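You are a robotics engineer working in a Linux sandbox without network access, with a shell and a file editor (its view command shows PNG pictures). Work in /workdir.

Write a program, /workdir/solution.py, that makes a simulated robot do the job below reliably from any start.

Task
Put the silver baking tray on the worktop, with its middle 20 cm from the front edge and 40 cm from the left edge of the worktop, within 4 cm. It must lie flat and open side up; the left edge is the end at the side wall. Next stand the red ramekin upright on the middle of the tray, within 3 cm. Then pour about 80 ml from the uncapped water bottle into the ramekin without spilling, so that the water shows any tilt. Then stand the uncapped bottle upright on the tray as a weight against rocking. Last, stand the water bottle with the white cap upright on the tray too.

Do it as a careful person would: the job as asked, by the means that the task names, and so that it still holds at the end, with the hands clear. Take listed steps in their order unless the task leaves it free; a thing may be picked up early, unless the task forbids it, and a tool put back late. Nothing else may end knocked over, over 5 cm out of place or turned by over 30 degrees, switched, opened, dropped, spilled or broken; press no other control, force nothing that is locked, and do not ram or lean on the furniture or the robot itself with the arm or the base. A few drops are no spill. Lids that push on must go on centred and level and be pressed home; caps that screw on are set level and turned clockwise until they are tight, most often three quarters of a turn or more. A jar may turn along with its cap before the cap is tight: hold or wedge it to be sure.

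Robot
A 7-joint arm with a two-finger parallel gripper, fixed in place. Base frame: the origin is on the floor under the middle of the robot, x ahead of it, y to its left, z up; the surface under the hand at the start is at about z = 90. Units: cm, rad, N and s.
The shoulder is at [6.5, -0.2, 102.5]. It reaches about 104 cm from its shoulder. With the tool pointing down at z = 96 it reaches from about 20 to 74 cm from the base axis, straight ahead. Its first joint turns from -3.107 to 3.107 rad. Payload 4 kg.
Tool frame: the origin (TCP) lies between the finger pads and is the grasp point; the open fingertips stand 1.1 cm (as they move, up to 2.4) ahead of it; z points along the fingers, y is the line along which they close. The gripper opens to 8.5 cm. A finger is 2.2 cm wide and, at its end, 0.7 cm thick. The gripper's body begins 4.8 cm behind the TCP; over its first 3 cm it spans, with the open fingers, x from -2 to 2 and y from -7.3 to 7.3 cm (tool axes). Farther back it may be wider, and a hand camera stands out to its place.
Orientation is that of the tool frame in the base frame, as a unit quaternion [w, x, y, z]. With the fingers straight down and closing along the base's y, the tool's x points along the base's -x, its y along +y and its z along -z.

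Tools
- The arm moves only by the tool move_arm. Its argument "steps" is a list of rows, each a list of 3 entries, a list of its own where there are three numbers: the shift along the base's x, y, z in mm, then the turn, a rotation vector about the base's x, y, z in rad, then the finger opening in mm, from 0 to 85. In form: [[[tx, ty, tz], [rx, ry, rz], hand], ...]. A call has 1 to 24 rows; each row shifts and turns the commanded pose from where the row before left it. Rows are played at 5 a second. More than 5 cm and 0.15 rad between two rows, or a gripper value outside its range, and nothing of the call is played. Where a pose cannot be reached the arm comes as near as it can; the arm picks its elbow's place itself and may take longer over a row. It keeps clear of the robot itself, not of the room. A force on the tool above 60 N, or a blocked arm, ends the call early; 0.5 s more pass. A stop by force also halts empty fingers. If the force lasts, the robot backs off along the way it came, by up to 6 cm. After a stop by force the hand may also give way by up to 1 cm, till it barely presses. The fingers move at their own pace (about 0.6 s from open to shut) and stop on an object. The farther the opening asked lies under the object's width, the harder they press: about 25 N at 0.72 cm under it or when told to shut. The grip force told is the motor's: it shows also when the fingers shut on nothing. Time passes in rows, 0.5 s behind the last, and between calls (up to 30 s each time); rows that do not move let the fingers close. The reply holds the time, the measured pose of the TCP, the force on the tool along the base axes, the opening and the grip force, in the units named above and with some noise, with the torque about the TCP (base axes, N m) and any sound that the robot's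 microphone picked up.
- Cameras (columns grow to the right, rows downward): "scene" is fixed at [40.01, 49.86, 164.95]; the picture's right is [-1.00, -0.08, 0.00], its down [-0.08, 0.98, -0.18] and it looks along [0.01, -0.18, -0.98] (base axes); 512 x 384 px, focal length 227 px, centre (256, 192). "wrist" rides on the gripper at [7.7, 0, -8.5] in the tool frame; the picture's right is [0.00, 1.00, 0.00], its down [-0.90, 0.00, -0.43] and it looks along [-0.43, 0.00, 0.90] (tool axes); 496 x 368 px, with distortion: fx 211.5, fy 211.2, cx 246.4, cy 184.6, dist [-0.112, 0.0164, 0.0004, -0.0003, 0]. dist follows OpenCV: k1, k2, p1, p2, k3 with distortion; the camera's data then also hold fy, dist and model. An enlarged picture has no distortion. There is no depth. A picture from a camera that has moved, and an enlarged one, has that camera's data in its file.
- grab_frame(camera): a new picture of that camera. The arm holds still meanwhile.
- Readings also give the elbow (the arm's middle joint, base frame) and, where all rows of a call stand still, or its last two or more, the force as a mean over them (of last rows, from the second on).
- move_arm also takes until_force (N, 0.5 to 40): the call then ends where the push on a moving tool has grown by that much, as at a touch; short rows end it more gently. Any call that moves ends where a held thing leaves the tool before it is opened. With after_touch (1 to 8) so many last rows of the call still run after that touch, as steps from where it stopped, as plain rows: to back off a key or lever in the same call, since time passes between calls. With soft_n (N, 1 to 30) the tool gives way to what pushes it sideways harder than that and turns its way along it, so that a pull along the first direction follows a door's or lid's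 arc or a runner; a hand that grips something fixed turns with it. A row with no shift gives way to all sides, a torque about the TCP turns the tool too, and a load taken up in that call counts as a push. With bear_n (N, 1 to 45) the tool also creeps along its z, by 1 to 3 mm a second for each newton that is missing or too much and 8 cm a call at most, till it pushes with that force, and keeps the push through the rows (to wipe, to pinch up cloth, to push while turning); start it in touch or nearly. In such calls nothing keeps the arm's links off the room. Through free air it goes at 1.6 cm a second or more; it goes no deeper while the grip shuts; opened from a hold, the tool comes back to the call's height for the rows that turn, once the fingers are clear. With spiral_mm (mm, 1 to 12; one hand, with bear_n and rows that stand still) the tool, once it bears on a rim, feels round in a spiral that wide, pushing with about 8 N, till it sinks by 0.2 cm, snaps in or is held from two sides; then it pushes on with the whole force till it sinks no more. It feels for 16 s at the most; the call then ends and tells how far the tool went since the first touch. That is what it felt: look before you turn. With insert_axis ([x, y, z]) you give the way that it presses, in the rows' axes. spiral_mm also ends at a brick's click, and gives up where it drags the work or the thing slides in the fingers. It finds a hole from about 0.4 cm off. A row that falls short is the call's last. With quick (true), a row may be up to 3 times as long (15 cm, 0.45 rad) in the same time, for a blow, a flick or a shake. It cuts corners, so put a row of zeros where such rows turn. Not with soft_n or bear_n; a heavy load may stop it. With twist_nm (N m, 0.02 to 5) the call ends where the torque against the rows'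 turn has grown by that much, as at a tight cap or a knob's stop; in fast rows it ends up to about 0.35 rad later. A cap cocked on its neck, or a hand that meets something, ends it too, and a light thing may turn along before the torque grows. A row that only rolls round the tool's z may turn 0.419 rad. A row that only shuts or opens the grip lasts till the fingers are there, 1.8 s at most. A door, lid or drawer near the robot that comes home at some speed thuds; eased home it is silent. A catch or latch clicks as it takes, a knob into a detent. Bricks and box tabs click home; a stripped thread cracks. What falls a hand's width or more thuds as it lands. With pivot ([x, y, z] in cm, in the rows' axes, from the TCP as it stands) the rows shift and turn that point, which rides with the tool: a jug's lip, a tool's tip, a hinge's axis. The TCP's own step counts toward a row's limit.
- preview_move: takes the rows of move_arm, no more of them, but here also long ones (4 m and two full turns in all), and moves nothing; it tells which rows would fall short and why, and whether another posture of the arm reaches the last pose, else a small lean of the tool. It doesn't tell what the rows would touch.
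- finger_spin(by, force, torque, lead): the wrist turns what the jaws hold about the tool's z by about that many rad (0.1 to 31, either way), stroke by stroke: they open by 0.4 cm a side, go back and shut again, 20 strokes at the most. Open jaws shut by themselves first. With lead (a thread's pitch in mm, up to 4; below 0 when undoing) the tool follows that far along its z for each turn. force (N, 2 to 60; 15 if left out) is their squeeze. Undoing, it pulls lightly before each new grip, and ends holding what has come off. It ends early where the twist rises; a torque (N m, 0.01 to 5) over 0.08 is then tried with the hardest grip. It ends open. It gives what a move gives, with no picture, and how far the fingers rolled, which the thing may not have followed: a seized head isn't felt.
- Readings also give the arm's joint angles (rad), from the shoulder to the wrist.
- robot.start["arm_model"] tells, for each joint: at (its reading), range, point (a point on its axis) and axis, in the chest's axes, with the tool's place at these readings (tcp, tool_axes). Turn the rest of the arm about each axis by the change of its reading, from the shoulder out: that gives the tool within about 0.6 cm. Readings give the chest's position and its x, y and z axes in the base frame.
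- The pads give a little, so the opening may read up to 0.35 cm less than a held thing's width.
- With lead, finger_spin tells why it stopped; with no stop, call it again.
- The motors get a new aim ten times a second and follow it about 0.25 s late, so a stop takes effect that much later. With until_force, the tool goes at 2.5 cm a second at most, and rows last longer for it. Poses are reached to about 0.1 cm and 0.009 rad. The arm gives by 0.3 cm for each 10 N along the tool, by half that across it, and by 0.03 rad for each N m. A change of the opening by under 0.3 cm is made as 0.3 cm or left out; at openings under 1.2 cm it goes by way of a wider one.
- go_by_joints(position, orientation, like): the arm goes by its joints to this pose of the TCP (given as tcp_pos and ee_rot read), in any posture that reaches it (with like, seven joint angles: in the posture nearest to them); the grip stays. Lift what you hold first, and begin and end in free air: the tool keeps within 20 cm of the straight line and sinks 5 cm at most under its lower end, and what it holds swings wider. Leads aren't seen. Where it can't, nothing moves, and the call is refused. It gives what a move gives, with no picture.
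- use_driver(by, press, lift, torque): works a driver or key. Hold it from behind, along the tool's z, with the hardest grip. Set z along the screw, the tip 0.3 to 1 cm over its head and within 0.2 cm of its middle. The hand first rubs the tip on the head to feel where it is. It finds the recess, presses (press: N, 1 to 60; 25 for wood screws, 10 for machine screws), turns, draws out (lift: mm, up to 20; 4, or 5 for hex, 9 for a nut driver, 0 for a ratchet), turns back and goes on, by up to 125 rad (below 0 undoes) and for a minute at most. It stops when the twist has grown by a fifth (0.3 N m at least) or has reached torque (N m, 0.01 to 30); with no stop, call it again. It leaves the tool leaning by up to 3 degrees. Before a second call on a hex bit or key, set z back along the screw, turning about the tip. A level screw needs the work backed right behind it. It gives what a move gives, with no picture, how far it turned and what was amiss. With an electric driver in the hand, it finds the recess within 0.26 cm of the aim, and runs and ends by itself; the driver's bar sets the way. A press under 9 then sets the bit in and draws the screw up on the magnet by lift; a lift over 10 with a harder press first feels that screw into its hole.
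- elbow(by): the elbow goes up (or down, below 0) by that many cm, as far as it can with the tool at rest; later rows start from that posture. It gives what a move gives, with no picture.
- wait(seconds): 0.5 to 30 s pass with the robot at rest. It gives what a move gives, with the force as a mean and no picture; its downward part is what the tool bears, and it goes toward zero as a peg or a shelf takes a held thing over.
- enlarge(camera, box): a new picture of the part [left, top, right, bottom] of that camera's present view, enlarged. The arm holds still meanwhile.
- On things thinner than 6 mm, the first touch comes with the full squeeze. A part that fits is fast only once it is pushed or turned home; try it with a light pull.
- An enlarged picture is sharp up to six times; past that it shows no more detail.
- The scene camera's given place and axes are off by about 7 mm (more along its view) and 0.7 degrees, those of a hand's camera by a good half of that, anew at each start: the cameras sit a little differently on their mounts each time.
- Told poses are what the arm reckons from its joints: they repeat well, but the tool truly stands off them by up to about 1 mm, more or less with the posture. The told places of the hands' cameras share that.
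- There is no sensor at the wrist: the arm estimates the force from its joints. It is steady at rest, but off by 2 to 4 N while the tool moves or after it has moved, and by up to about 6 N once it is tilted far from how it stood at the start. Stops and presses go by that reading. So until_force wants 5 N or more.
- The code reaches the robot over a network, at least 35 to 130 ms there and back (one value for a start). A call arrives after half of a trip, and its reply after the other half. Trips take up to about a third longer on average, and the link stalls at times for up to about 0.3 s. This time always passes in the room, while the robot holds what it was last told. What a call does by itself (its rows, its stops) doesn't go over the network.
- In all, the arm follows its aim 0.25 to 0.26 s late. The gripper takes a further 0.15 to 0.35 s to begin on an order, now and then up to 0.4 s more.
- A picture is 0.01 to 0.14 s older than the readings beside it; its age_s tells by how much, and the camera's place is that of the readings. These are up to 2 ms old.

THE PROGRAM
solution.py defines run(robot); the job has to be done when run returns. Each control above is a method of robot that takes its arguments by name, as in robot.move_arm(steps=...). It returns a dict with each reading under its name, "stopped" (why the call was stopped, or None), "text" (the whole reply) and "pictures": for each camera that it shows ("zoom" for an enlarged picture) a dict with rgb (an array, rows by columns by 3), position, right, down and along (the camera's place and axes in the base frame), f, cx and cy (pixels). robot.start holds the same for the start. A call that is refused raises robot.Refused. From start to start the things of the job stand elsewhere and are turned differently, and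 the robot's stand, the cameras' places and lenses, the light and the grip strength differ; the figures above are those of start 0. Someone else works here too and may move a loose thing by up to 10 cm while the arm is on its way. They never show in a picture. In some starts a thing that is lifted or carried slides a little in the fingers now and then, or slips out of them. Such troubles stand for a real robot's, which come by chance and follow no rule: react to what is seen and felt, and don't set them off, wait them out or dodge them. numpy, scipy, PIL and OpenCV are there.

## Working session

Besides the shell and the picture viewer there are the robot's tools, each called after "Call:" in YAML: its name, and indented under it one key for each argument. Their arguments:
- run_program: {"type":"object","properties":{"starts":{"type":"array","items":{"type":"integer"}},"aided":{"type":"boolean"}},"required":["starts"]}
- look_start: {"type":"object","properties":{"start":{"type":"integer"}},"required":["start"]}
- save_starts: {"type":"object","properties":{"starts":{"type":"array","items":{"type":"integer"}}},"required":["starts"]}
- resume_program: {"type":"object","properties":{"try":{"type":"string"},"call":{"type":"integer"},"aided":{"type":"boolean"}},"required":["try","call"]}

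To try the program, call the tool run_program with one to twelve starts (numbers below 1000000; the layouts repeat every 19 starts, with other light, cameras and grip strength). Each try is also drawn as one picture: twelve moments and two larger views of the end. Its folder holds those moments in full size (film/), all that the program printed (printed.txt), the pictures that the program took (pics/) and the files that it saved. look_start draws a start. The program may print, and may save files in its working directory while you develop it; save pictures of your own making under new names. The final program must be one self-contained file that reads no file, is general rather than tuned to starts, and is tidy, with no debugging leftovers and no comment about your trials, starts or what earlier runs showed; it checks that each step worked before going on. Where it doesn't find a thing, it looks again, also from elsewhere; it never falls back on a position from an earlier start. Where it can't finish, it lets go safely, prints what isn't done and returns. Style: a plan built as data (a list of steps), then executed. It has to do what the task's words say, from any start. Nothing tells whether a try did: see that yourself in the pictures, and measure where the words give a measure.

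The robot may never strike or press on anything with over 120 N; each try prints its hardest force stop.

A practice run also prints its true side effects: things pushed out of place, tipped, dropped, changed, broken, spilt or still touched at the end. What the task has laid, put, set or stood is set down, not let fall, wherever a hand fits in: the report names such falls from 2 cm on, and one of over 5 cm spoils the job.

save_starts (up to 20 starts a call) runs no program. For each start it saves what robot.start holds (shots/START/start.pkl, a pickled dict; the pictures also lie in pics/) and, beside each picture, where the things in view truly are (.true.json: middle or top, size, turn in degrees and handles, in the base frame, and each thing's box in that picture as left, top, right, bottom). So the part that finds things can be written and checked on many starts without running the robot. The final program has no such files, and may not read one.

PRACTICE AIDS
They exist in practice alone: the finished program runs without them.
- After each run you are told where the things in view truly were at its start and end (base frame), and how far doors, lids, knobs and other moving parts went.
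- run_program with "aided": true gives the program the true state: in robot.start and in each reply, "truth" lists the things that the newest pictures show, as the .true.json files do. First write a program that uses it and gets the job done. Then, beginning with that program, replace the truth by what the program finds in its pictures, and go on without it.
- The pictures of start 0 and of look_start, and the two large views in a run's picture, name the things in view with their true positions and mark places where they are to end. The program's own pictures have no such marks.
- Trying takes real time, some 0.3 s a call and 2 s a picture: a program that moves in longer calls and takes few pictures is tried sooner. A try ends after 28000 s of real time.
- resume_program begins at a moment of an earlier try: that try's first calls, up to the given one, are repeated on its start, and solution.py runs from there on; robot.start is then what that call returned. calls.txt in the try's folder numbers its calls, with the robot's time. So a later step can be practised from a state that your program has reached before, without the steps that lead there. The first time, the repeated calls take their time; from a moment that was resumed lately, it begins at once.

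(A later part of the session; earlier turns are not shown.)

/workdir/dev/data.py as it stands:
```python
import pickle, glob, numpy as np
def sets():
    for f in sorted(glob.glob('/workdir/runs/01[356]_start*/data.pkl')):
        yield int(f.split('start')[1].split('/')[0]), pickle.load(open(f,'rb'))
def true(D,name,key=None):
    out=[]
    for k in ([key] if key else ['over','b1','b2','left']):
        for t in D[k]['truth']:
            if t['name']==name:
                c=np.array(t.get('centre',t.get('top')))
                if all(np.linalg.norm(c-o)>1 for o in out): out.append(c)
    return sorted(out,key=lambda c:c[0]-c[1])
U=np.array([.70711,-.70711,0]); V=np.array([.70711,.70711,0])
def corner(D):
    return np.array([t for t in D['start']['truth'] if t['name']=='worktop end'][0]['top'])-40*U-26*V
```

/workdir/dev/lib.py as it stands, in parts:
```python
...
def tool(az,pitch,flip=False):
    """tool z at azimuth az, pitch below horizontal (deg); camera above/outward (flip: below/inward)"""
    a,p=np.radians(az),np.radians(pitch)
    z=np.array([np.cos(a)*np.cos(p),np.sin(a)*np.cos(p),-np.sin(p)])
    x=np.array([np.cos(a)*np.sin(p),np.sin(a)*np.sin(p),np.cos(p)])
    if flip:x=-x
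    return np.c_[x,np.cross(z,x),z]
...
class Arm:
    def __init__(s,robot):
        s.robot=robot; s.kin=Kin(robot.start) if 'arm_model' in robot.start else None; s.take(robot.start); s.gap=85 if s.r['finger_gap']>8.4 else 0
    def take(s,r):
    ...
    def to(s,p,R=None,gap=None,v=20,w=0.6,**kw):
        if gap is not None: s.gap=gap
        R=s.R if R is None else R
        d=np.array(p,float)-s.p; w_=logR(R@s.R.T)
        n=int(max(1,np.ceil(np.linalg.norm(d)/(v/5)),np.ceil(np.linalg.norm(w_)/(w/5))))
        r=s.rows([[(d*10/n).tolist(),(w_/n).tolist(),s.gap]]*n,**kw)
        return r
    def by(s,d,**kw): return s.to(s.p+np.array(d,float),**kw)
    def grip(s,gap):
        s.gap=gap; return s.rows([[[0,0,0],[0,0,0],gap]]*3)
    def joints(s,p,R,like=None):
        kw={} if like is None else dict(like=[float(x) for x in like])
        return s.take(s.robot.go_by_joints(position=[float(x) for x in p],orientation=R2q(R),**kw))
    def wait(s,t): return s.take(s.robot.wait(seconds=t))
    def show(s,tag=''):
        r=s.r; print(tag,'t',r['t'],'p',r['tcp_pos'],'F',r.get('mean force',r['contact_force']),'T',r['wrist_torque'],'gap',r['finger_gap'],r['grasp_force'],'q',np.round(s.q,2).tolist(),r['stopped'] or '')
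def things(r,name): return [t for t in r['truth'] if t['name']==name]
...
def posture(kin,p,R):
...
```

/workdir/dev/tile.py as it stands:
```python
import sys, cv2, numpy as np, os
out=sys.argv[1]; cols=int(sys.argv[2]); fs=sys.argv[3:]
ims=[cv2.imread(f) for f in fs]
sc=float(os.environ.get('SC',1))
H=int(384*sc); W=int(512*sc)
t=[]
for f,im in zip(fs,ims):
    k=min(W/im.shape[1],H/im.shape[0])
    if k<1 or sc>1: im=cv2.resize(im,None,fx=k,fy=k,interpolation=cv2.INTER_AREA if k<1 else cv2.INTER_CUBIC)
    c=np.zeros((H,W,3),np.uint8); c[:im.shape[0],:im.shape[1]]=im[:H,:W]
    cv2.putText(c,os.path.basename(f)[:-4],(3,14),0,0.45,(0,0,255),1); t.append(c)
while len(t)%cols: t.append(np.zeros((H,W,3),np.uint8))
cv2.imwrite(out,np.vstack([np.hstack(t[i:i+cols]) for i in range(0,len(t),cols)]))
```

View /workdir/dev/t.png

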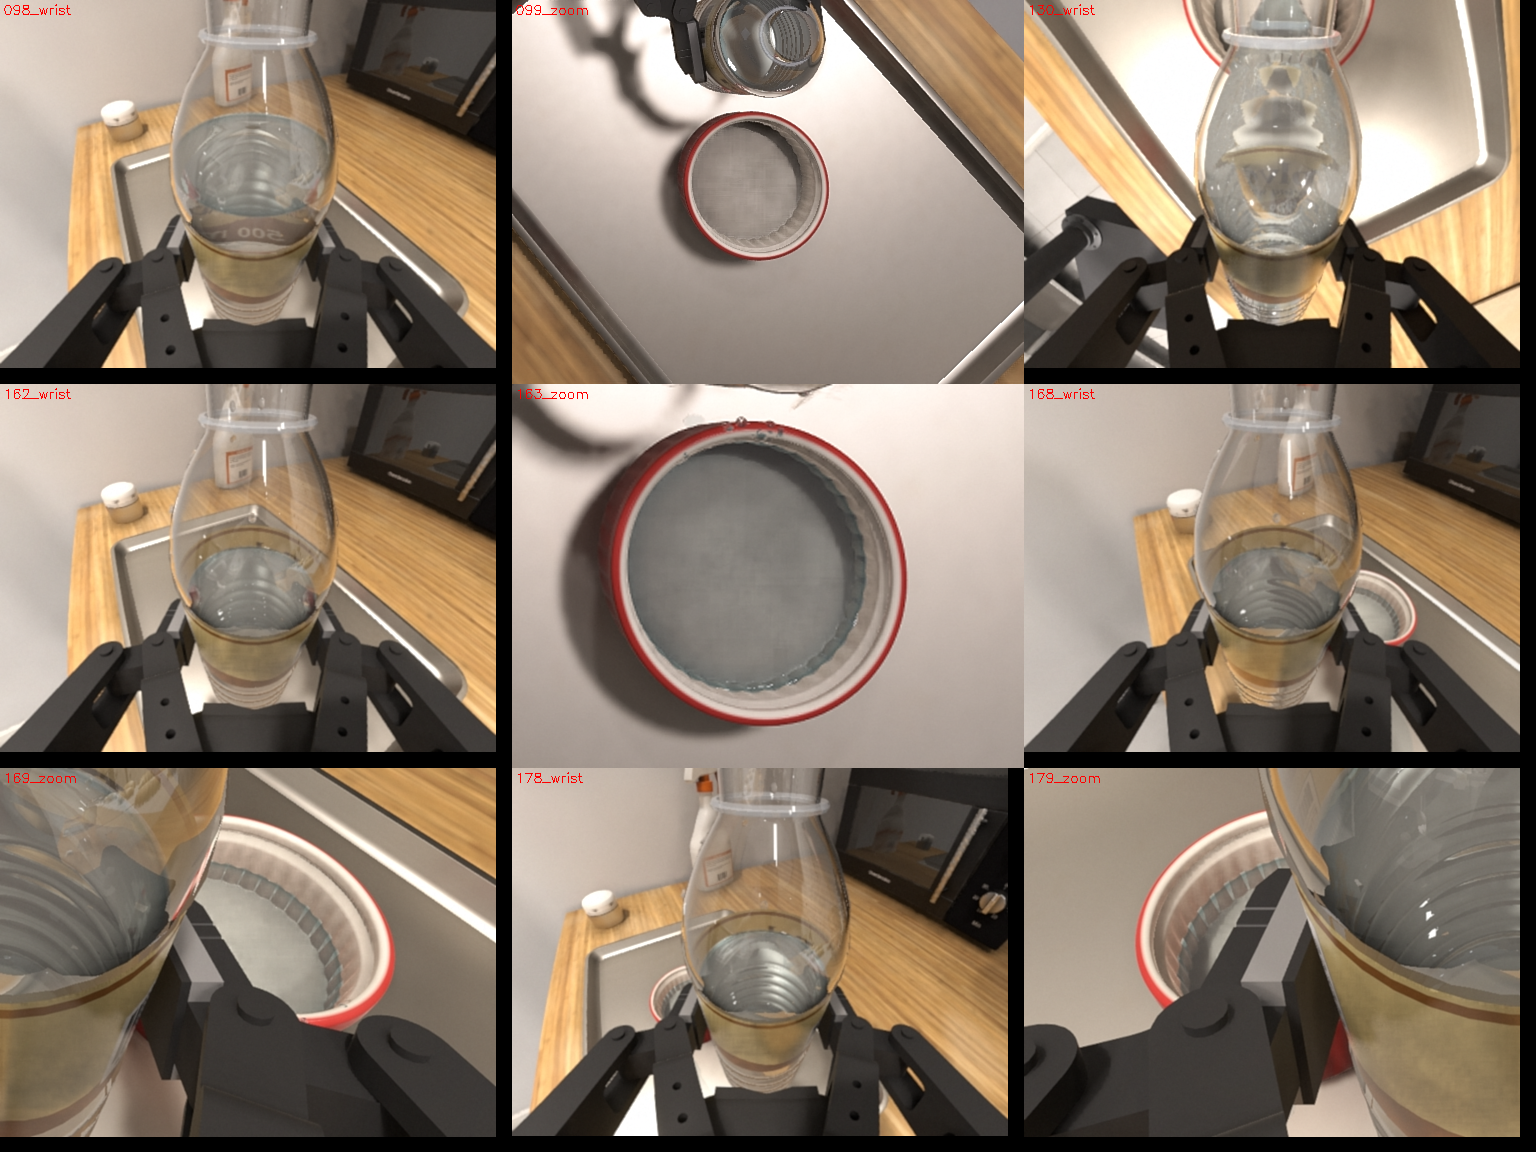

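```bash
cd /workdir; cat > dev/m1.py <<'E'
import sys; sys.path.insert(0,'/workdir/dev')
from data import *; import cv2
t=[]
for s,D in sets():
    if 'held' not in D or s<40: continue
    z=D['held']['zoom']['rgb']; print(s,z.shape,end=' ')
    im=cv2.resize(z[:,:,::-1],None,fx=.8,fy=.8,interpolation=cv2.INTER_AREA)[:, 20:-20].copy(); cv2.putText(im,str(s),(3,14),0,.5,(0,0,255),1); t.append(im)
while len(t)%6:t.append(t[0]*0)
cv2.imwrite('dev/t.png',np.vstack([np.hstack(t[i:i+6]) for i in range(0,len(t),6)]))
E
python3 dev/m1.py
```

```text
40 (369, 496, 3) 41 (369, 496, 3) 42 (369, 496, 3) 43 (369, 496, 3) 44 (369, 496, 3) 45 (369, 496, 3) 46 (369, 496, 3) 47 (369, 496, 3) 48 (369, 496, 3) 49 (369, 496, 3) 50 (369, 496, 3) 51 (369, 496, 3) 52 (369, 496, 3) 53 (369, 496, 3) 54 (369, 496, 3) 55 (369, 496, 3) 56 (369, 496, 3) 
```

View /workdir/dev/t.png

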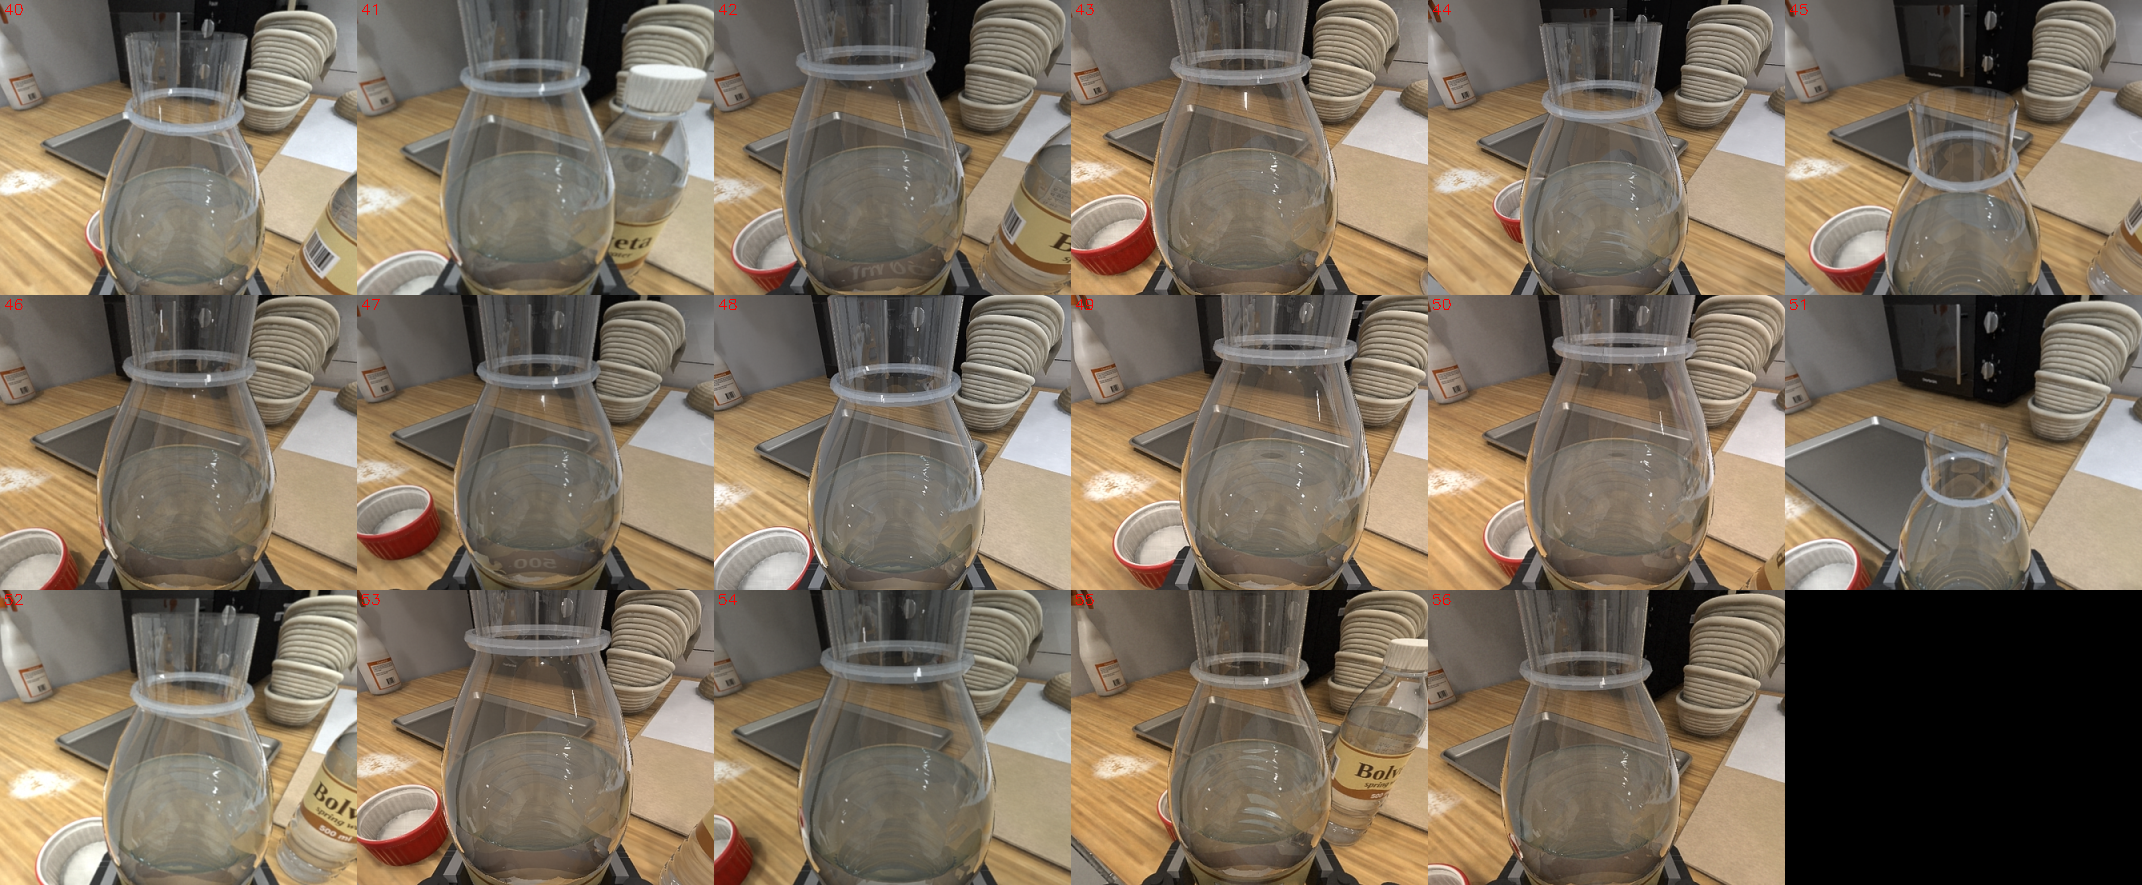

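```bash
cd /workdir; cat > dev/m2.py <<'E'
import sys; sys.path.insert(0,'/workdir/dev')
from data import *; import glob
for s,D in sets():
    if 'held' not in D: continue
    out=[]
    for k in('grip','held'):
        t=min([t for t in D[k]['truth'] if t['name']=='water bottle'],key=lambda t:np.linalg.norm(np.array(t['centre'])-D[k]['p']))
        out.append((np.round(np.array(t['centre'])-D[k]['p'],2).tolist(),{a:b for a,b in t.items() if a not in('name','centre','box','size')}))
    print(s,open(glob.glob(f'runs/01[356]_start{s}/printed.txt')[0]).read().strip()[-30:],out)
E
python3 dev/m2.py | cut -c1-260
```

```text
38  [([0.08, 0.18, 0.68], {'yaw': 172.0, 'tilt': 0, 'foot_top_z': [90.0, 109.3]}), ([0.08, 0.13, 0.62], {'yaw': 171.0, 'tilt': 0, 'foot_top_z': [92.4, 111.8]})]
39  [([0.01, -0.03, 0.59], {'yaw': 136.0, 'tilt': 0, 'foot_top_z': [90.0, 109.3]}), ([0.06, 0.0, 0.58], {'yaw': 135.0, 'tilt': 0, 'foot_top_z': [92.5, 111.8]})]
40 6.01 15.1 [([-0.02, 0.09, 0.57], {'yaw': -115.0, 'tilt': 0, 'foot_top_z': [90.0, 109.3]}), ([0.05, 0.12, 0.67], {'yaw': -115.0, 'tilt': 0, 'foot_top_z': [92.4, 111.7]})]
41 6.0 9.4 [([-0.09, 0.03, 0.6], {'yaw': -45.0, 'tilt': 0, 'foot_top_z': [90.0, 109.3]}), ([-0.04, -0.04, 0.63], {'yaw': -45.0, 'tilt': 1, 'foot_top_z': [92.4, 111.8]})]
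42 6.01 14.7 [([0.02, 0.03, 0.57], {'yaw': 170.0, 'tilt': 0, 'foot_top_z': [90.0, 109.3]}), ([0.02, 0.03, 0.66], {'yaw': 170.0, 'tilt': 0, 'foot_top_z': [92.4, 111.8]})]
43 5.96 9.5 [([0.03, 0.11, 0.46], {'yaw': -126.0, 'tilt': 0, 'foot_top_z': [90.0, 109.3]}), ([0.13, 0.07, 0.45], {'yaw': -126.0, 'tilt': 0, 'foot_top_z': [92.3, 111.6]})]
44 6.03 8.9 [([-0.02, 0.14, 0.61], {'yaw': 110.0, 'tilt': 0, 'foot_top_z': [90.0, 109.3]}), ([0.06, 0.07, 0.62], {'yaw': 110.0, 'tilt': 1, 'foot_top_z': [92.4, 111.8]})]
45 6.04 12.8 [([0.01, 0.05, 0.59], {'yaw': -8.0, 'tilt': 0, 'foot_top_z': [90.0, 109.3]}), ([-0.04, 0.03, -1.25], {'yaw': -7.0, 'tilt': 0, 'foot_top_z': [90.5, 109.9]})]
46 6.08 9.4 [([-0.08, 0.04, 0.59], {'yaw': 120.0, 'tilt': 0, 'foot_top_z': [90.0, 109.3]}), ([-0.01, 0.04, 0.6], {'yaw': 119.0, 'tilt': 0, 'foot_top_z': [92.5, 111.8]})]
47 6.01 9.7 [([0.02, 0.11, 0.67], {'yaw': -180.0, 'tilt': 0, 'foot_top_z': [90.0, 109.3]}), ([0.01, 0.18, 0.57], {'yaw': -179.0, 'tilt': 0, 'foot_top_z': [92.5, 111.8]})]
48 6.04 11.0 [([-0.04, 0.04, 0.48], {'yaw': 42.0, 'tilt': 0, 'foot_top_z': [90.0, 109.3]}), ([-0.04, 0.04, 0.52], {'yaw': 42.0, 'tilt': 0, 'foot_top_z': [92.3, 111.6]})]
49 6.04 12.9 [([0.02, 0.18, 0.57], {'yaw': 19.0, 'tilt': 0, 'foot_top_z': [90.0, 109.3]}), ([0.05, 0.15, 0.63], {'yaw': 19.0, 'tilt': 1, 'foot_top_z': [92.4, 111.8]})]
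50 6.04 10.5 [([-0.04, 0.11, 0.55], {'yaw': -116.0, 'tilt': 0, 'foot_top_z': [90.0, 109.3]}), ([0.02, 0.14, 0.55], {'yaw': -116.0, 'tilt': 0, 'foot_top_z': [92.4, 111.7]})]
51 6.01 9.1 [([0.05, -0.01, 0.54], {'yaw': 101.0, 'tilt': 0, 'foot_top_z': [90.0, 109.3]}), ([0.04, 0.05, -1.77], {'yaw': 105.0, 'tilt': 0, 'foot_top_z': [90.0, 109.3]})]
52 6.0 11.5 [([-0.04, 0.02, 0.67], {'yaw': 126.0, 'tilt': 0, 'foot_top_z': [90.0, 109.3]}), ([-0.02, 0.0, 0.66], {'yaw': 126.0, 'tilt': 0, 'foot_top_z': [92.4, 111.7]})]
53 6.0 11.2 [([0.0, 0.11, 0.52], {'yaw': 60.0, 'tilt': 0, 'foot_top_z': [90.0, 109.3]}), ([0.02, 0.09, 0.61], {'yaw': 61.0, 'tilt': 1, 'foot_top_z': [92.4, 111.8]})]
54 6.0 16.3 [([0.07, 0.1, 0.55], {'yaw': 145.0, 'tilt': 0, 'foot_top_z': [90.0, 109.3]}), ([0.02, 0.08, 0.64], {'yaw': 145.0, 'tilt': 0, 'foot_top_z': [92.4, 111.7]})]
55 6.04 13.7 [([0.06, 0.04, 0.69], {'yaw': -112.0, 'tilt': 0, 'foot_top_z': [90.0, 109.3]}), ([-0.04, -0.01, 0.6], {'yaw': -112.0, 'tilt': 0, 'foot_top_z': [92.5, 111.8]})]
56 5.96 7.8 [([-0.01, -0.07, 0.66], {'yaw': -23.0, 'tilt': 0, 'foot_top_z': [90.0, 109.3]}), ([0.04, -0.09, 0.68], {'yaw': -22.0, 'tilt': 0, 'foot_top_z': [92.4, 111.8]})]
```

```bash
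cd /workdir; fs=""; for s in 40 44 45 51 52; do fs="$fs $(ls runs/01[56]_start$s/pics/*.png | tail -3)"; done; SC=0.6 python3 dev/tile.py dev/t.png 6 $fs; tail -12 runs/015_start40/calls.txt | cut -c1-200;  tail -12 runs/016_start51/calls.txt | cut -c1-200; ls runs/016_start51
```

```text
24 41.6 s move_arm
25 41.7 s grab_frame
26 44.0 s move_arm
27 45.2 s move_arm
28 45.3 s grab_frame
29 46.7 s move_arm
30 48.3 s wait
31 48.4 s grab_frame
32 48.5 s enlarge
33 50.1 s move_arm
34 51.9 s move_arm
35 53.5 s move_arm
23 37.9 s move_arm
24 38.0 s grab_frame
25 40.3 s move_arm
26 41.5 s move_arm
27 41.5 s grab_frame
28 42.9 s move_arm
29 44.5 s wait
30 44.5 s grab_frame
31 44.6 s enlarge
32 46.2 s move_arm
33 48.6 s move_arm
34 50.3 s move_arm
calls.txt
data.pkl
film
film.png
pics
printed.txt
solution.py
```

View /workdir/dev/t.png

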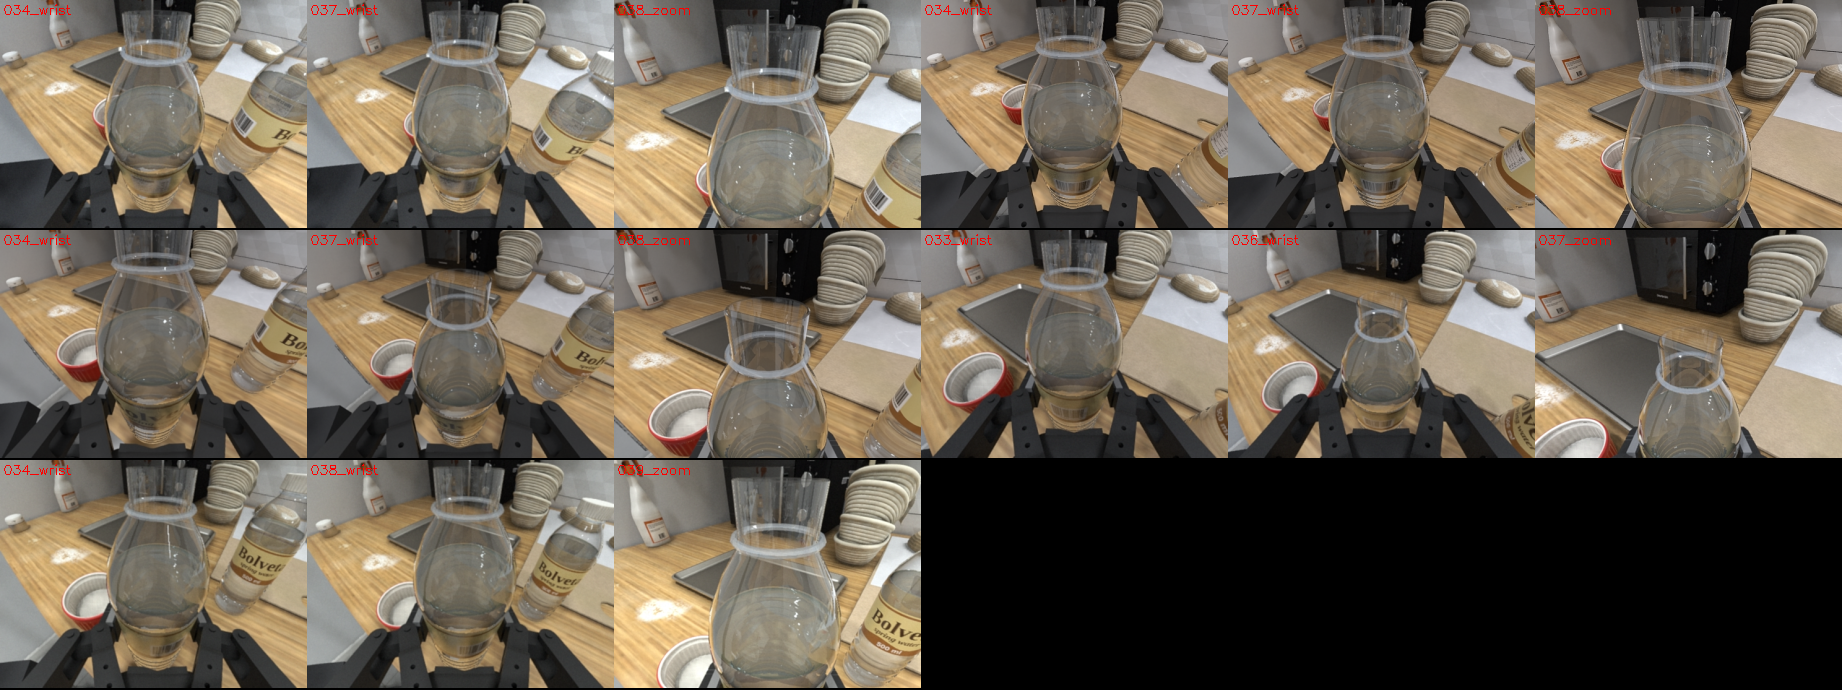

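```bash
cd /workdir; cat > dev/m3.py <<'E'
import sys; sys.path.insert(0,'/workdir/dev')
from data import *
for s,D in sets():
    d=D['over']; p=d['pic']; R=d['R']
    print(s,np.round(R.T@(np.array(p['position'])-d['p']),2),np.round(R.T@p['along'],3),np.round(R.T@p['right'],3),round(p['f'],1),round(p['cx'],1),round(p['cy'],1),np.round(p['dist'][:2],3), np.round(D['start']['tcp_pos'],0))
E
python3 dev/m3.py
cat > solution.py <<'E'
import sys,pickle; sys.path.insert(0,'/workdir/dev')
from lib import *
def run(robot):
    a=Arm(robot)
    def snap(): return robot.grab_frame(camera='wrist')
    def J(p,R):
        q,e=posture(a.kin,p,R); a.joints(p,R,like=q)
    def nb(r,b): return min(things(r,'water bottle'),key=lambda t:np.linalg.norm(np.array(t['centre'])[:2]-b[:2]))
    near=lambda r,b:np.array(nb(r,b)['centre'])*[1,1,0]+[0,0,90]
    if a.p[2]<121: a.by([0,0,121-a.p[2]])
    J([33,-15,118],tool(60,26)); r=snap()
    b=sorted([np.array(t['centre']) for t in things(r,'water bottle')],key=lambda c:c[0]-c[1])[0]; b=near(r,b)
    az=80; R=tool(az,18); d=np.array([np.cos(np.radians(az)),np.sin(np.radians(az)),0])
    J(b-d*13+[0,0,27],R); a.to(b-d*13+[0,0,11],R); b=near(snap(),b)
    a.to(b-d*6+[0,0,9],R); p=b+[0,0,9]; a.to(p,R,v=6); a.grip(58); a.grip(58); f=a.r['grasp_force']; print(a.r['finger_gap'],f)
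    g=58-(17-f)/3.0; g=min(g,55); a.grip(g); a.grip(g); print(g,a.r['finger_gap'],a.r['grasp_force'])
    def st(tag):
        t=nb(snap(),a.p); print(tag,'t',a.r['t'],'z',round(a.p[2],1),np.round(np.array(t['centre'])-a.p,2),t['tilt'],a.r['finger_gap'],a.r['grasp_force'],a.r['contact_force'],a.r['stopped'],a.r['text'][-80:].replace('\n','|'))
    st('grip')
    for k in range(4): a.by([0,0,1.5],v=4); st('up')
    for k in range(2): a.wait(3); st('wait')
    for k in range(3):
        a.by(-d*8,v=8); st('back'); a.by(d*8,v=8); st('fwd')
    a.by([0,0,-7],v=2,until_force=6); st('down'); a.grip(85); a.by(-d*8,v=8)
E
```

```text
38 [ 7.7   0.05 -8.49] [-0.431 -0.001  0.902] [-0.002  1.     0.   ] 211.5 246.4 184.6 [-0.112  0.016] [ 37.  -4. 120.]
39 [ 7.71  0.03 -8.47] [-0.43  -0.001  0.903] [0.001 1.    0.001] 211.5 246.4 184.6 [-0.112  0.016] [ 39.  24. 116.]
40 [ 7.73  0.03 -8.49] [-0.432 -0.002  0.902] [-0.002  1.     0.002] 211.5 246.4 184.6 [-0.112  0.016] [ 37.  -4. 120.]
41 [ 7.72  0.04 -8.51] [-0.43  -0.     0.903] [-0.001  1.    -0.   ] 211.5 246.4 184.6 [-0.112  0.016] [ 35.  29. 118.]
42 [ 7.71 -0.04 -8.49] [-0.431 -0.     0.902] [-0.001  1.    -0.   ] 211.5 246.4 184.6 [-0.112  0.016] [ 43.  16. 120.]
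43 [ 7.72  0.01 -8.45] [-0.431  0.001  0.902] [-0.001  1.    -0.002] 211.5 246.4 184.6 [-0.112  0.016] [ 38.   4. 116.]
44 [ 7.7  -0.04 -8.5 ] [-0.431  0.002  0.902] [ 0.002  1.    -0.001] 211.5 246.4 184.6 [-0.112  0.016] [ 39.  24. 116.]
45 [ 7.69 -0.06 -8.5 ] [-0.432 -0.     0.902] [-0.001  1.     0.   ] 211.5 246.4 184.6 [-0.112  0.016] [ 21.  31. 119.]
46 [ 7.69 -0.01 -8.45] [-0.43   0.001  0.903] [0.002 1.    0.   ] 211.5 246.4 184.6 [-0.112  0.016] [ 34.  17. 116.]
47 [ 7.72 -0.   -8.5 ] [-0.431 -0.002  0.902] [-0.001  1.     0.002] 211.5 246.4 184.6 [-0.112  0.016] [ 37.  27. 116.]
48 [ 7.67  0.01 -8.49] [-0.431 -0.     0.903] [0. 1. 0.] 211.5 246.4 184.6 [-0.112  0.016] [ 25.  28. 116.]
49 [ 7.67  0.02 -8.49] [-0.431  0.     0.902] [0.002 1.    0.001] 211.5 246.4 184.6 [-0.112  0.016] [ 37.  -3. 116.]
50 [ 7.72 -0.02 -8.49] [-0.429  0.     0.903] [ 0.  1. -0.] 211.5 246.4 184.6 [-0.112  0.016] [ 43.  17. 120.]
51 [ 7.69  0.04 -8.47] [-0.431 -0.001  0.902] [-0.003  1.     0.   ] 211.5 246.4 184.6 [-0.112  0.016] [ 23.  30. 121.]
52 [ 7.68 -0.01 -8.5 ] [-0.431 -0.001  0.902] [-0.001  1.     0.   ] 211.5 246.4 184.6 [-0.112  0.016] [ 39.  24. 116.]
53 [ 7.68 -0.   -8.49] [-0.431 -0.001  0.902] [-0.001  1.     0.001] 211.5 246.4 184.6 [-0.112  0.016] [ 37.   7. 119.]
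54 [ 7.67  0.05 -8.47] [-0.431 -0.001  0.902] [-0.     1.     0.001] 211.5 246.4 184.6 [-0.112  0.016] [ 21.  31. 116.]
55 [ 7.66 -0.02 -8.53] [-0.431  0.002  0.902] [ 0.001  1.    -0.001] 211.5 246.4 184.6 [-0.112  0.016] [ 27.  26. 116.]
56 [ 7.71  0.04 -8.46] [-0.433  0.002  0.901] [-0.001  1.    -0.002] 211.5 246.4 184.6 [-0.112  0.016] [ 36.  11. 116.]
```

Call:
run_program:
  starts: [45,51]
  aided: true

```text
start 45: the program ran to its end; ended at 50 s after 41 calls; force stops 0; side effects: none; picture: runs/017_start45/film.png
truly, at the start (base frame, cm): baking tray middle [50.2, 50.2, 90.9], turned -45.0 degrees; worktop end top [31.8, 57.3, 90.0], turned -45.0 degrees; ramekin middle [41.1, 19.4, 92.3], turned 119.0 degrees; baking sheet top [50.2, 50.2, 90.4], turned -45.0 degrees; water bottle middle [50.2, 8.2, 99.6], turned -9.0 degrees; water bottle middle [67.1, 11.1, 99.6], turned -3.0 degrees
truly, at the end (base frame, cm): baking tray middle [50.2, 50.2, 90.9], turned -45.0 degrees; worktop end top [31.8, 57.3, 90.0], turned -45.0 degrees; ramekin middle [41.1, 19.4, 92.3], turned 119.0 degrees; baking sheet top [50.2, 50.2, 90.4], turned -45.0 degrees; water bottle middle [50.3, 8.3, 99.6], turned -9.0 degrees; water bottle middle [67.1, 11.1, 99.6], turned -3.0 degrees; bottle cap middle [65.8, -2.1, 90.7], turned -45.0 degrees; bottle cap middle [67.1, 11.1, 108.9], turned -3.0 degrees; top tool unit drawer middle [81.5, 5.0, 77.0], slid to 0.0 (shut 0.0, open 47.5)
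truly, parts that move: top tool unit drawer slides from 0 (shut) to 475 (open) mm: 0 at the start, 0 to 0 on the way, 0 at the end
6.08 9.7
55 6.0 17.0
grip t 20.5 z 99.0 [0.06 0.05 0.55] 0 6.0 17.0 [-0.1, -0.8, -1.2] None 0, 0.01, 102.47]|chest axes: [[1.0, 0.0, 0.0], [0.0, 1.0, 0.0], [0.0, 0.0, 1.0]]
up t 21.6 z 100.5 [0.04 0.04 0.62] 0 6.0 16.9 [-0.2, 1.3, -6.1] None , 102.47]|chest axes: [[1.0, 0.0, -0.0001], [0.0, 1.0, 0.0], [0.0001, 0.0, 1.0]]
up t 22.7 z 102.0 [0.02 0.1  0.57] 0 6.0 17.2 [0.5, 1.1, -5.3] None , 102.47]|chest axes: [[1.0, 0.0, -0.0001], [0.0, 1.0, 0.0], [0.0001, 0.0, 1.0]]
up t 23.8 z 103.5 [0.02 0.08 0.62] 0 6.0 16.5 [-0.3, 2.6, -5.2] None , 102.47]|chest axes: [[1.0, 0.0, -0.0001], [0.0, 1.0, 0.0], [0.0001, 0.0, 1.0]]
up t 24.9 z 105.0 [-0.02  0.04  0.6 ] 0 6.0 16.7 [1.6, 0.3, -6.1] None , 102.47]|chest axes: [[1.0, 0.0, -0.0001], [0.0, 1.0, 0.0], [0.0001, 0.0, 1.0]]
wait t 28.6 z 105.0 [-0.02  0.04  0.62] 0 6.0 16.6 [2.1, 0.3, -6.0] None , 102.47]|chest axes: [[1.0, 0.0, -0.0001], [0.0, 1.0, 0.0], [0.0001, 0.0, 1.0]]
wait t 32.3 z 105.0 [-0.02  0.04  0.62] 0 6.0 17.3 [1.9, 0.1, -6.0] None , 102.47]|chest axes: [[1.0, 0.0, -0.0001], [0.0, 1.0, 0.0], [0.0001, 0.0, 1.0]]
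back t 34.0 z 105.0 [0.03 0.07 0.61] 0 6.0 16.5 [0.3, 1.0, -3.6] None , 102.47]|chest axes: [[1.0, 0.0, -0.0001], [0.0, 1.0, 0.0], [0.0001, 0.0, 1.0]]
fwd t 35.6 z 105.0 [0.02 0.04 0.58] 0 6.0 17.3 [1.0, 1.4, -6.0] None , 102.47]|chest axes: [[1.0, 0.0, -0.0001], [0.0, 1.0, 0.0], [0.0001, 0.0, 1.0]]
back t 37.3 z 105.0 [0.01 0.06 0.6 ] 0 6.0 16.7 [-0.3, -0.3, -4.8] None , 102.47]|chest axes: [[1.0, 0.0, -0.0001], [0.0, 1.0, 0.0], [0.0001, 0.0, 1.0]]
fwd t 39.0 z 105.0 [ 0.   -0.01  0.57] 0 6.0 16.3 [-0.4, -0.5, -6.6] None , 102.47]|chest axes: [[1.0, 0.0, -0.0001], [0.0, 1.0, 0.0], [0.0001, 0.0, 1.0]]
back t 40.6 z 105.0 [0.04 0.03 0.59] 0 6.0 16.6 [-0.4, 2.5, -5.6] None , 102.47]|chest axes: [[1.0, 0.0, -0.0001], [0.0, 1.0, 0.0], [0.0001, 0.0, 1.0]]
fwd t 42.3 z 105.0 [0.01 0.01 0.59] 0 6.0 16.7 [0.6, 0.9, -3.9] None , 102.47]|chest axes: [[1.0, 0.0, -0.0001], [0.0, 1.0, 0.0], [0.0001, 0.0, 1.0]]
  stopped: stopped in row 18: the force on the tool changed by as much as was asked; the commanded pose now lies on the row's line, as far along as the tool got
down t 46.5 z 99.0 [0.05 0.13 0.65] 0 5.97 19.6 [2.7, 0.3, -3.7] stopped in row 18: the force on the tool changed by as much as was asked; the commanded pose now lies on the row's line, as far along as the tool got ked; the commanded pose now lies on the row's line, as far along as the tool got

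start 51: the program ran to its end; ended at 48 s after 40 calls; force stops 0; side effects: none; picture: runs/017_start51/film.png
truly, at the start (base frame, cm): baking tray middle [36.8, 51.3, 90.9], turned -46.0 degrees; worktop end top [24.7, 57.3, 90.0], turned -45.0 degrees; ramekin middle [33.2, 26.2, 92.3], turned -45.0 degrees; baking sheet top [36.8, 51.3, 90.4], turned -46.0 degrees; water bottle middle [46.5, 20.2, 99.6], turned 101.0 degrees; water bottle middle [60.9, 12.7, 99.6], turned -123.0 degrees; bottle cap middle [60.9, 12.7, 108.9], turned -123.0 degrees
truly, at the end (base frame, cm): baking tray middle [36.8, 51.3, 90.9], turned -46.0 degrees; worktop end top [24.7, 57.3, 90.0], turned -45.0 degrees; ramekin middle [33.2, 26.2, 92.3], turned -45.0 degrees; baking sheet top [36.8, 51.3, 90.4], turned -46.0 degrees; water bottle middle [46.6, 20.3, 99.6], turned 103.0 degrees; water bottle middle [60.9, 12.7, 99.6], turned -123.0 degrees; bottle cap middle [60.9, 12.7, 108.9], turned -123.0 degrees; bottle cap middle [58.7, -2.1, 90.7], turned -45.0 degrees
truly, parts that move: top tool unit drawer slides from 0 (shut) to 475 (open) mm: 0 at the start, 0 to 0 on the way, 0 at the end
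6.04 6.8
54.6 5.93 14.9
grip t 19.0 z 99.0 [-0.03 -0.05  0.67] 0 5.93 14.9 [-3.0, 1.0, -0.8] None 0, 0.01, 102.48]|chest axes: [[1.0, 0.0, 0.0], [0.0, 1.0, 0.0], [0.0, 0.0, 1.0]]
up t 20.0 z 100.6 [ 0.01 -0.01  0.64] 0 5.93 14.5 [-1.8, 0.6, -4.4] None , 102.48]|chest axes: [[1.0, 0.0, -0.0001], [0.0, 1.0, 0.0], [0.0001, 0.0, 1.0]]
up t 21.1 z 102.0 [0.01 0.02 0.67] 0 5.93 15.2 [-2.0, 2.5, -4.2] None 0, 0.01, 102.48]|chest axes: [[1.0, 0.0, 0.0], [0.0, 1.0, 0.0], [0.0, 0.0, 1.0]]
up t 22.2 z 103.5 [-0.01  0.03  0.67] 0 5.93 14.8 [-2.9, 3.2, -3.6] None 0, 0.01, 102.48]|chest axes: [[1.0, 0.0, 0.0], [0.0, 1.0, 0.0], [0.0, 0.0, 1.0]]
up t 23.2 z 105.0 [ 0.01 -0.03  0.67] 0 5.93 15.5 [-3.7, 1.0, -4.0] None , 102.48]|chest axes: [[1.0, 0.0, -0.0001], [0.0, 1.0, 0.0], [0.0001, 0.0, 1.0]]
wait t 26.8 z 105.0 [ 0.   -0.03  0.69] 0 5.93 15.3 [-3.4, 1.1, -4.1] None , 102.48]|chest axes: [[1.0, 0.0, -0.0001], [0.0, 1.0, 0.0], [0.0001, 0.0, 1.0]]
wait t 30.5 z 105.0 [ 0.   -0.03  0.69] 0 5.93 15.3 [-3.4, 1.1, -4.1] None , 102.48]|chest axes: [[1.0, 0.0, -0.0001], [0.0, 1.0, 0.0], [0.0001, 0.0, 1.0]]
back t 32.1 z 105.0 [-0.02 -0.02  0.64] 0 5.93 14.6 [-2.3, 1.2, -5.7] None , 102.48]|chest axes: [[1.0, 0.0, -0.0001], [0.0, 1.0, 0.0], [0.0001, 0.0, 1.0]]
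fwd t 33.7 z 105.1 [-0.01  0.04  0.63] 0 5.93 15.1 [-1.6, 0.8, -5.8] None , 102.48]|chest axes: [[1.0, 0.0, -0.0001], [0.0, 1.0, 0.0], [0.0001, 0.0, 1.0]]
back t 35.4 z 105.0 [0.03 0.   0.68] 0 5.93 14.8 [-1.6, 2.5, -4.6] None , 102.48]|chest axes: [[1.0, 0.0, -0.0001], [0.0, 1.0, 0.0], [0.0001, 0.0, 1.0]]
fwd t 37.0 z 105.0 [-0.03  0.    0.65] 0 5.93 15.0 [-1.5, 1.4, -4.2] None , 102.48]|chest axes: [[1.0, 0.0, -0.0001], [0.0, 1.0, 0.0], [0.0001, 0.0, 1.0]]
back t 38.7 z 105.1 [-0.02 -0.08  0.52] 0 5.93 13.8 [-2.4, 1.9, -4.5] None , 102.48]|chest axes: [[1.0, 0.0, -0.0001], [0.0, 1.0, 0.0], [0.0001, 0.0, 1.0]]
fwd t 40.3 z 105.1 [0.   0.03 0.54] 0 5.93 14.4 [-3.3, 2.7, -5.2] None , 102.48]|chest axes: [[1.0, 0.0, -0.0001], [0.0, 1.0, 0.0], [0.0001, 0.0, 1.0]]
  stopped: stopped in row 17: the force on the tool changed by as much as was asked; the commanded pose now lies on the row's line, as far along as the tool got
down t 44.4 z 99.1 [-0.01 -0.02  0.62] 0 5.93 14.5 [-0.9, 3.4, -4.4] stopped in row 17: the force on the tool changed by as much as was asked; the commanded pose now lies on the row's line, as far along as the tool got ked; the commanded pose now lies on the row's line, as far along as the tool got
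```

```bash
cd /workdir
cat > dev/p1_base.py <<'E'
"""Set up a baking tray with a ramekin of water and two bottles on the worktop.

Lengths are in cm, angles in degrees unless a name says otherwise, places in the base frame.
"""
from dataclasses import dataclass
from itertools import combinations

import cv2
import numpy as np
from scipy import ndimage, optimize
from scipy.spatial.transform import Rotation

UP = np.array([0.0, 0.0, 1.0])


class Trouble(Exception):
    """A step did not go as planned."""


# ---------------------------------------------------------------- geometry

def heading(azimuth):
    """Level unit vectors at these azimuths."""
    a = np.radians(azimuth)
    return np.stack([np.cos(a), np.sin(a), np.zeros_like(a)], -1)


def azimuth_of(vector):
    return float(np.degrees(np.arctan2(vector[1], vector[0])))


def flat(vector):
    return np.asarray(vector, float) * [1, 1, 0]


def length(vector):
    return np.linalg.norm(vector, axis=-1)


def turn(rotation_vector):
    return Rotation.from_rotvec(rotation_vector).as_matrix()


def turn_between(start, end):
    return Rotation.from_matrix(end @ start.T).as_rotvec()


def tool_axes(azimuth, pitch):
    """Fingers toward this azimuth, pitched below level, closing level, camera on top."""
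    ahead, p = heading(azimuth), np.radians(pitch)
    z = ahead * np.cos(p) - UP * np.sin(p)
    x = ahead * np.sin(p) + UP * np.cos(p)
    return np.column_stack([x, np.cross(z, x), z])


def grid(centre, reach, step):
    """A level square of points round centre, indexed [x, y]."""
    ticks = np.arange(-reach, reach + step / 2, step)
    x, y = np.meshgrid(ticks, ticks, indexing="ij")
    return centre + np.stack([x, y, np.zeros_like(x)], -1)


def climb(score, start, steps):
    """The nearest maximum of score, and its value."""
    simplex = np.vstack([start, start + np.diag(steps)])
    best = optimize.minimize(lambda x: -score(x), start, method="Nelder-Mead",
                             options=dict(initial_simplex=simplex, xatol=0.01, fatol=1e-4))
    return best.x, -best.fun


def seen_mean(values, axis=-1, least=0.3):
    """Mean of the values that were in sight; NaN where too few of them were."""
    seen = np.isfinite(values)
    mean = np.where(seen, values, 0).sum(axis) / np.maximum(seen.sum(axis), 1)
    return np.where(seen.mean(axis) >= least, mean, np.nan)


# ---------------------------------------------------------------- pictures

# What the open hand hides from the wrist camera: the right half, as x/z and y/z of its rays.
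HAND_OUTLINE = np.array([(0.0, 0.56), (0.42, 0.56), (0.25, 0.38), (0.27, 0.08), (0.52, 0.08),
                         (0.82, 0.28), (1.7, 0.6), (1.7, 1.6), (0.0, 1.6)])


class Camera:
    """What all wrist pictures of one run share: the error of the mount and the colour cast."""

    def __init__(self):
        self.shift = np.zeros(3)
        self.twist = np.eye(3)
        self.cast = np.zeros(2, np.float32)

    def set_mount(self, error):
        self.shift, self.twist = error[:3], turn(np.radians(error[3:6]))


class View:
    """A wrist picture, as brightness and colour ratios that can be read at points in the room."""

    def __init__(self, picture, camera, hand_in_sight=True):
        self.camera = camera
        self.told_position = np.array(picture["position"], float)
        self.told_axes = np.column_stack([picture["right"], picture["down"], picture["along"]])
        self.focal = np.array([picture["f"], picture.get("fy", picture["f"])])
        self.centre = np.array([picture["cx"], picture["cy"]]) - 0.5
        self.radial = picture.get("dist", (0, 0))[:2]
        red, green, blue = np.log(picture["rgb"].astype(np.float32) + 4).transpose(2, 0, 1)
        self.light = (red + green + blue) / 3
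        self.ratios = np.dstack([red - green, green - blue])
        self.visible = np.ones(self.light.shape, np.uint8)
        if hand_in_sight:
            for side in (1, -1):
                outline = self.pixels_of(ndimage.zoom(HAND_OUTLINE * [side, 1], (6, 1), order=1))
                cv2.fillPoly(self.visible, [outline.astype(np.int32)], 0)

    @property
    def position(self):
        return self.told_position + self.told_axes @ self.camera.shift

    @property
    def axes(self):
        return self.told_axes @ self.camera.twist

    @property
    def red(self):
        """Red against green; 0 for grey."""
        return self.ratios[..., 0] - self.camera.cast[0]

    @property
    def yellow(self):
        """Green against blue; 0 for grey."""
        return self.ratios[..., 1] - self.camera.cast[1]

    def pixels_of(self, slopes):
        r2 = np.minimum((slopes ** 2).sum(-1, keepdims=True), 4.0)
        return self.centre + self.focal * slopes * (1 + self.radial[0] * r2 + self.radial[1] * r2 ** 2)

    def project(self, points):
        local = (points - self.position) @ self.axes
        return self.pixels_of(local[..., :2] / np.maximum(local[..., 2:], 1e-3))

    def sample(self, image, points):
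        """The image's values at these points of the room; NaN where they are out of sight."""
        at = np.moveaxis(self.project(points), -1, 0)[::-1]
        return ndimage.map_coordinates(np.where(self.visible, image, np.nan), at, order=1, cval=np.nan)
E
cat > dev/c1.py <<'E'
import sys; sys.path.insert(0,'/workdir/dev')
from data import *; from p1_base import *
for s,D in sets():
    out=[]
    for k in('over','left','b1','b2','tray'):
        v=View(D[k]['pic'],Camera())
        r=cv2.blur(v.ratios,(3,3))[(v.visible>0)&(v.light>3.8)&(v.light<5.45)]
        w=r.sum(1); t=.5*(np.percentile(w,10)+np.percentile(w,90))
        g=np.median(r[w<t-.1],0); wd=np.median(r[w>t+.1],0)
        out.append('%5.2f %5.2f /%5.2f %5.2f'%(*g,*(wd-g)))
    print(s,' | '.join(out))
v=View(D['b1']['pic'],Camera()); im=D['b1']['pic']['rgb'][:,:,::-1].copy(); im[v.visible==0,1]+=60; cv2.imwrite('dev/t.png',im)
E
python3 dev/c1.py; python3 -c "import cv2,scipy,numpy;print(cv2.__version__,scipy.__version__,numpy.__version__)"
```

```text
38  0.04  0.07 / 0.19  0.34 |  0.01  0.03 / 0.23  0.40 |  0.02  0.04 / 0.20  0.36 |  0.02  0.03 / 0.20  0.37 |  0.05  0.09 / 0.15  0.25
39  0.02  0.00 / 0.19  0.33 | -0.01 -0.03 / 0.22  0.38 | -0.00 -0.03 / 0.20  0.35 |  0.00 -0.03 / 0.20  0.35 |  0.02  0.02 / 0.16  0.25
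40  0.00  0.03 / 0.19  0.34 | -0.02 -0.02 / 0.22  0.38 | -0.01 -0.00 / 0.19  0.35 | -0.01 -0.00 / 0.18  0.35 |  0.00  0.04 / 0.15  0.24
41 -0.01  0.03 / 0.18  0.33 | -0.03 -0.01 / 0.22  0.39 | -0.03 -0.00 / 0.19  0.35 | -0.03 -0.00 / 0.19  0.35 | -0.00  0.05 / 0.16  0.25
42  0.02  0.03 / 0.19  0.33 | -0.01 -0.01 / 0.23  0.40 | -0.00 -0.00 / 0.20  0.36 | -0.00 -0.01 / 0.21  0.37 |  0.02  0.05 / 0.16  0.26
43  0.06  0.07 / 0.19  0.34 |  0.03  0.03 / 0.23  0.40 |  0.04  0.04 / 0.20  0.35 |  0.04  0.04 / 0.20  0.37 |  0.07  0.09 / 0.15  0.25
44  0.04  0.03 / 0.19  0.34 |  0.00 -0.00 / 0.23  0.39 |  0.01  0.01 / 0.20  0.34 |  0.02  0.00 / 0.20  0.36 |  0.04  0.05 / 0.15  0.25
45  0.02  0.03 / 0.19  0.34 | -0.01 -0.00 / 0.23  0.39 | -0.00  0.00 / 0.20  0.36 |  0.00 -0.00 / 0.20  0.37 |  0.03  0.05 / 0.15  0.26
46  0.05  0.06 / 0.19  0.35 |  0.02  0.03 / 0.22  0.39 |  0.03  0.04 / 0.19  0.35 |  0.03  0.04 / 0.19  0.36 |  0.04  0.08 / 0.16  0.25
47  0.03  0.05 / 0.19  0.34 |  0.00  0.01 / 0.23  0.39 |  0.01  0.01 / 0.20  0.35 |  0.01  0.01 / 0.20  0.36 |  0.03  0.06 / 0.16  0.25
48  0.01  0.01 / 0.18  0.33 | -0.02 -0.03 / 0.23  0.38 | -0.00 -0.01 / 0.19  0.34 | -0.00 -0.02 / 0.19  0.35 |  0.02  0.03 / 0.15  0.24
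49  0.06  0.06 / 0.19  0.33 |  0.03  0.03 / 0.23  0.38 |  0.04  0.04 / 0.19  0.35 |  0.05  0.04 / 0.19  0.35 |  0.06  0.08 / 0.16  0.24
50  0.08  0.06 / 0.19  0.33 |  0.05  0.02 / 0.23  0.39 |  0.06  0.04 / 0.19  0.35 |  0.06  0.03 / 0.19  0.36 |  0.08  0.09 / 0.15  0.26
51  0.01  0.02 / 0.19  0.32 | -0.02 -0.03 / 0.23  0.39 | -0.01 -0.01 / 0.20  0.35 | -0.01 -0.02 / 0.20  0.36 |  0.01  0.02 / 0.15  0.23
52  0.01  0.05 / 0.19  0.34 | -0.02  0.02 / 0.22  0.39 | -0.01  0.03 / 0.20  0.35 | -0.01  0.02 / 0.20  0.37 |  0.02  0.07 / 0.15  0.25
53  0.08  0.08 / 0.18  0.34 |  0.04  0.05 / 0.23  0.39 |  0.05  0.05 / 0.20  0.36 |  0.05  0.05 / 0.19  0.37 |  0.08  0.10 / 0.15  0.25
54  0.02  0.06 / 0.19  0.34 | -0.01  0.02 / 0.23  0.38 |  0.00  0.04 / 0.19  0.35 |  0.01  0.04 / 0.19  0.35 |  0.02  0.08 / 0.16  0.25
55  0.09  0.13 / 0.19  0.35 |  0.07  0.10 / 0.22  0.40 |  0.07  0.11 / 0.20  0.36 |  0.08  0.11 / 0.19  0.37 |  0.10  0.15 / 0.15  0.26
56  0.08  0.10 / 0.19  0.34 |  0.05  0.06 / 0.23  0.40 |  0.06  0.07 / 0.20  0.36 |  0.06  0.06 / 0.20  0.37 |  0.08  0.11 / 0.16  0.26
4.12.0 1.16.1 2.3.5
```

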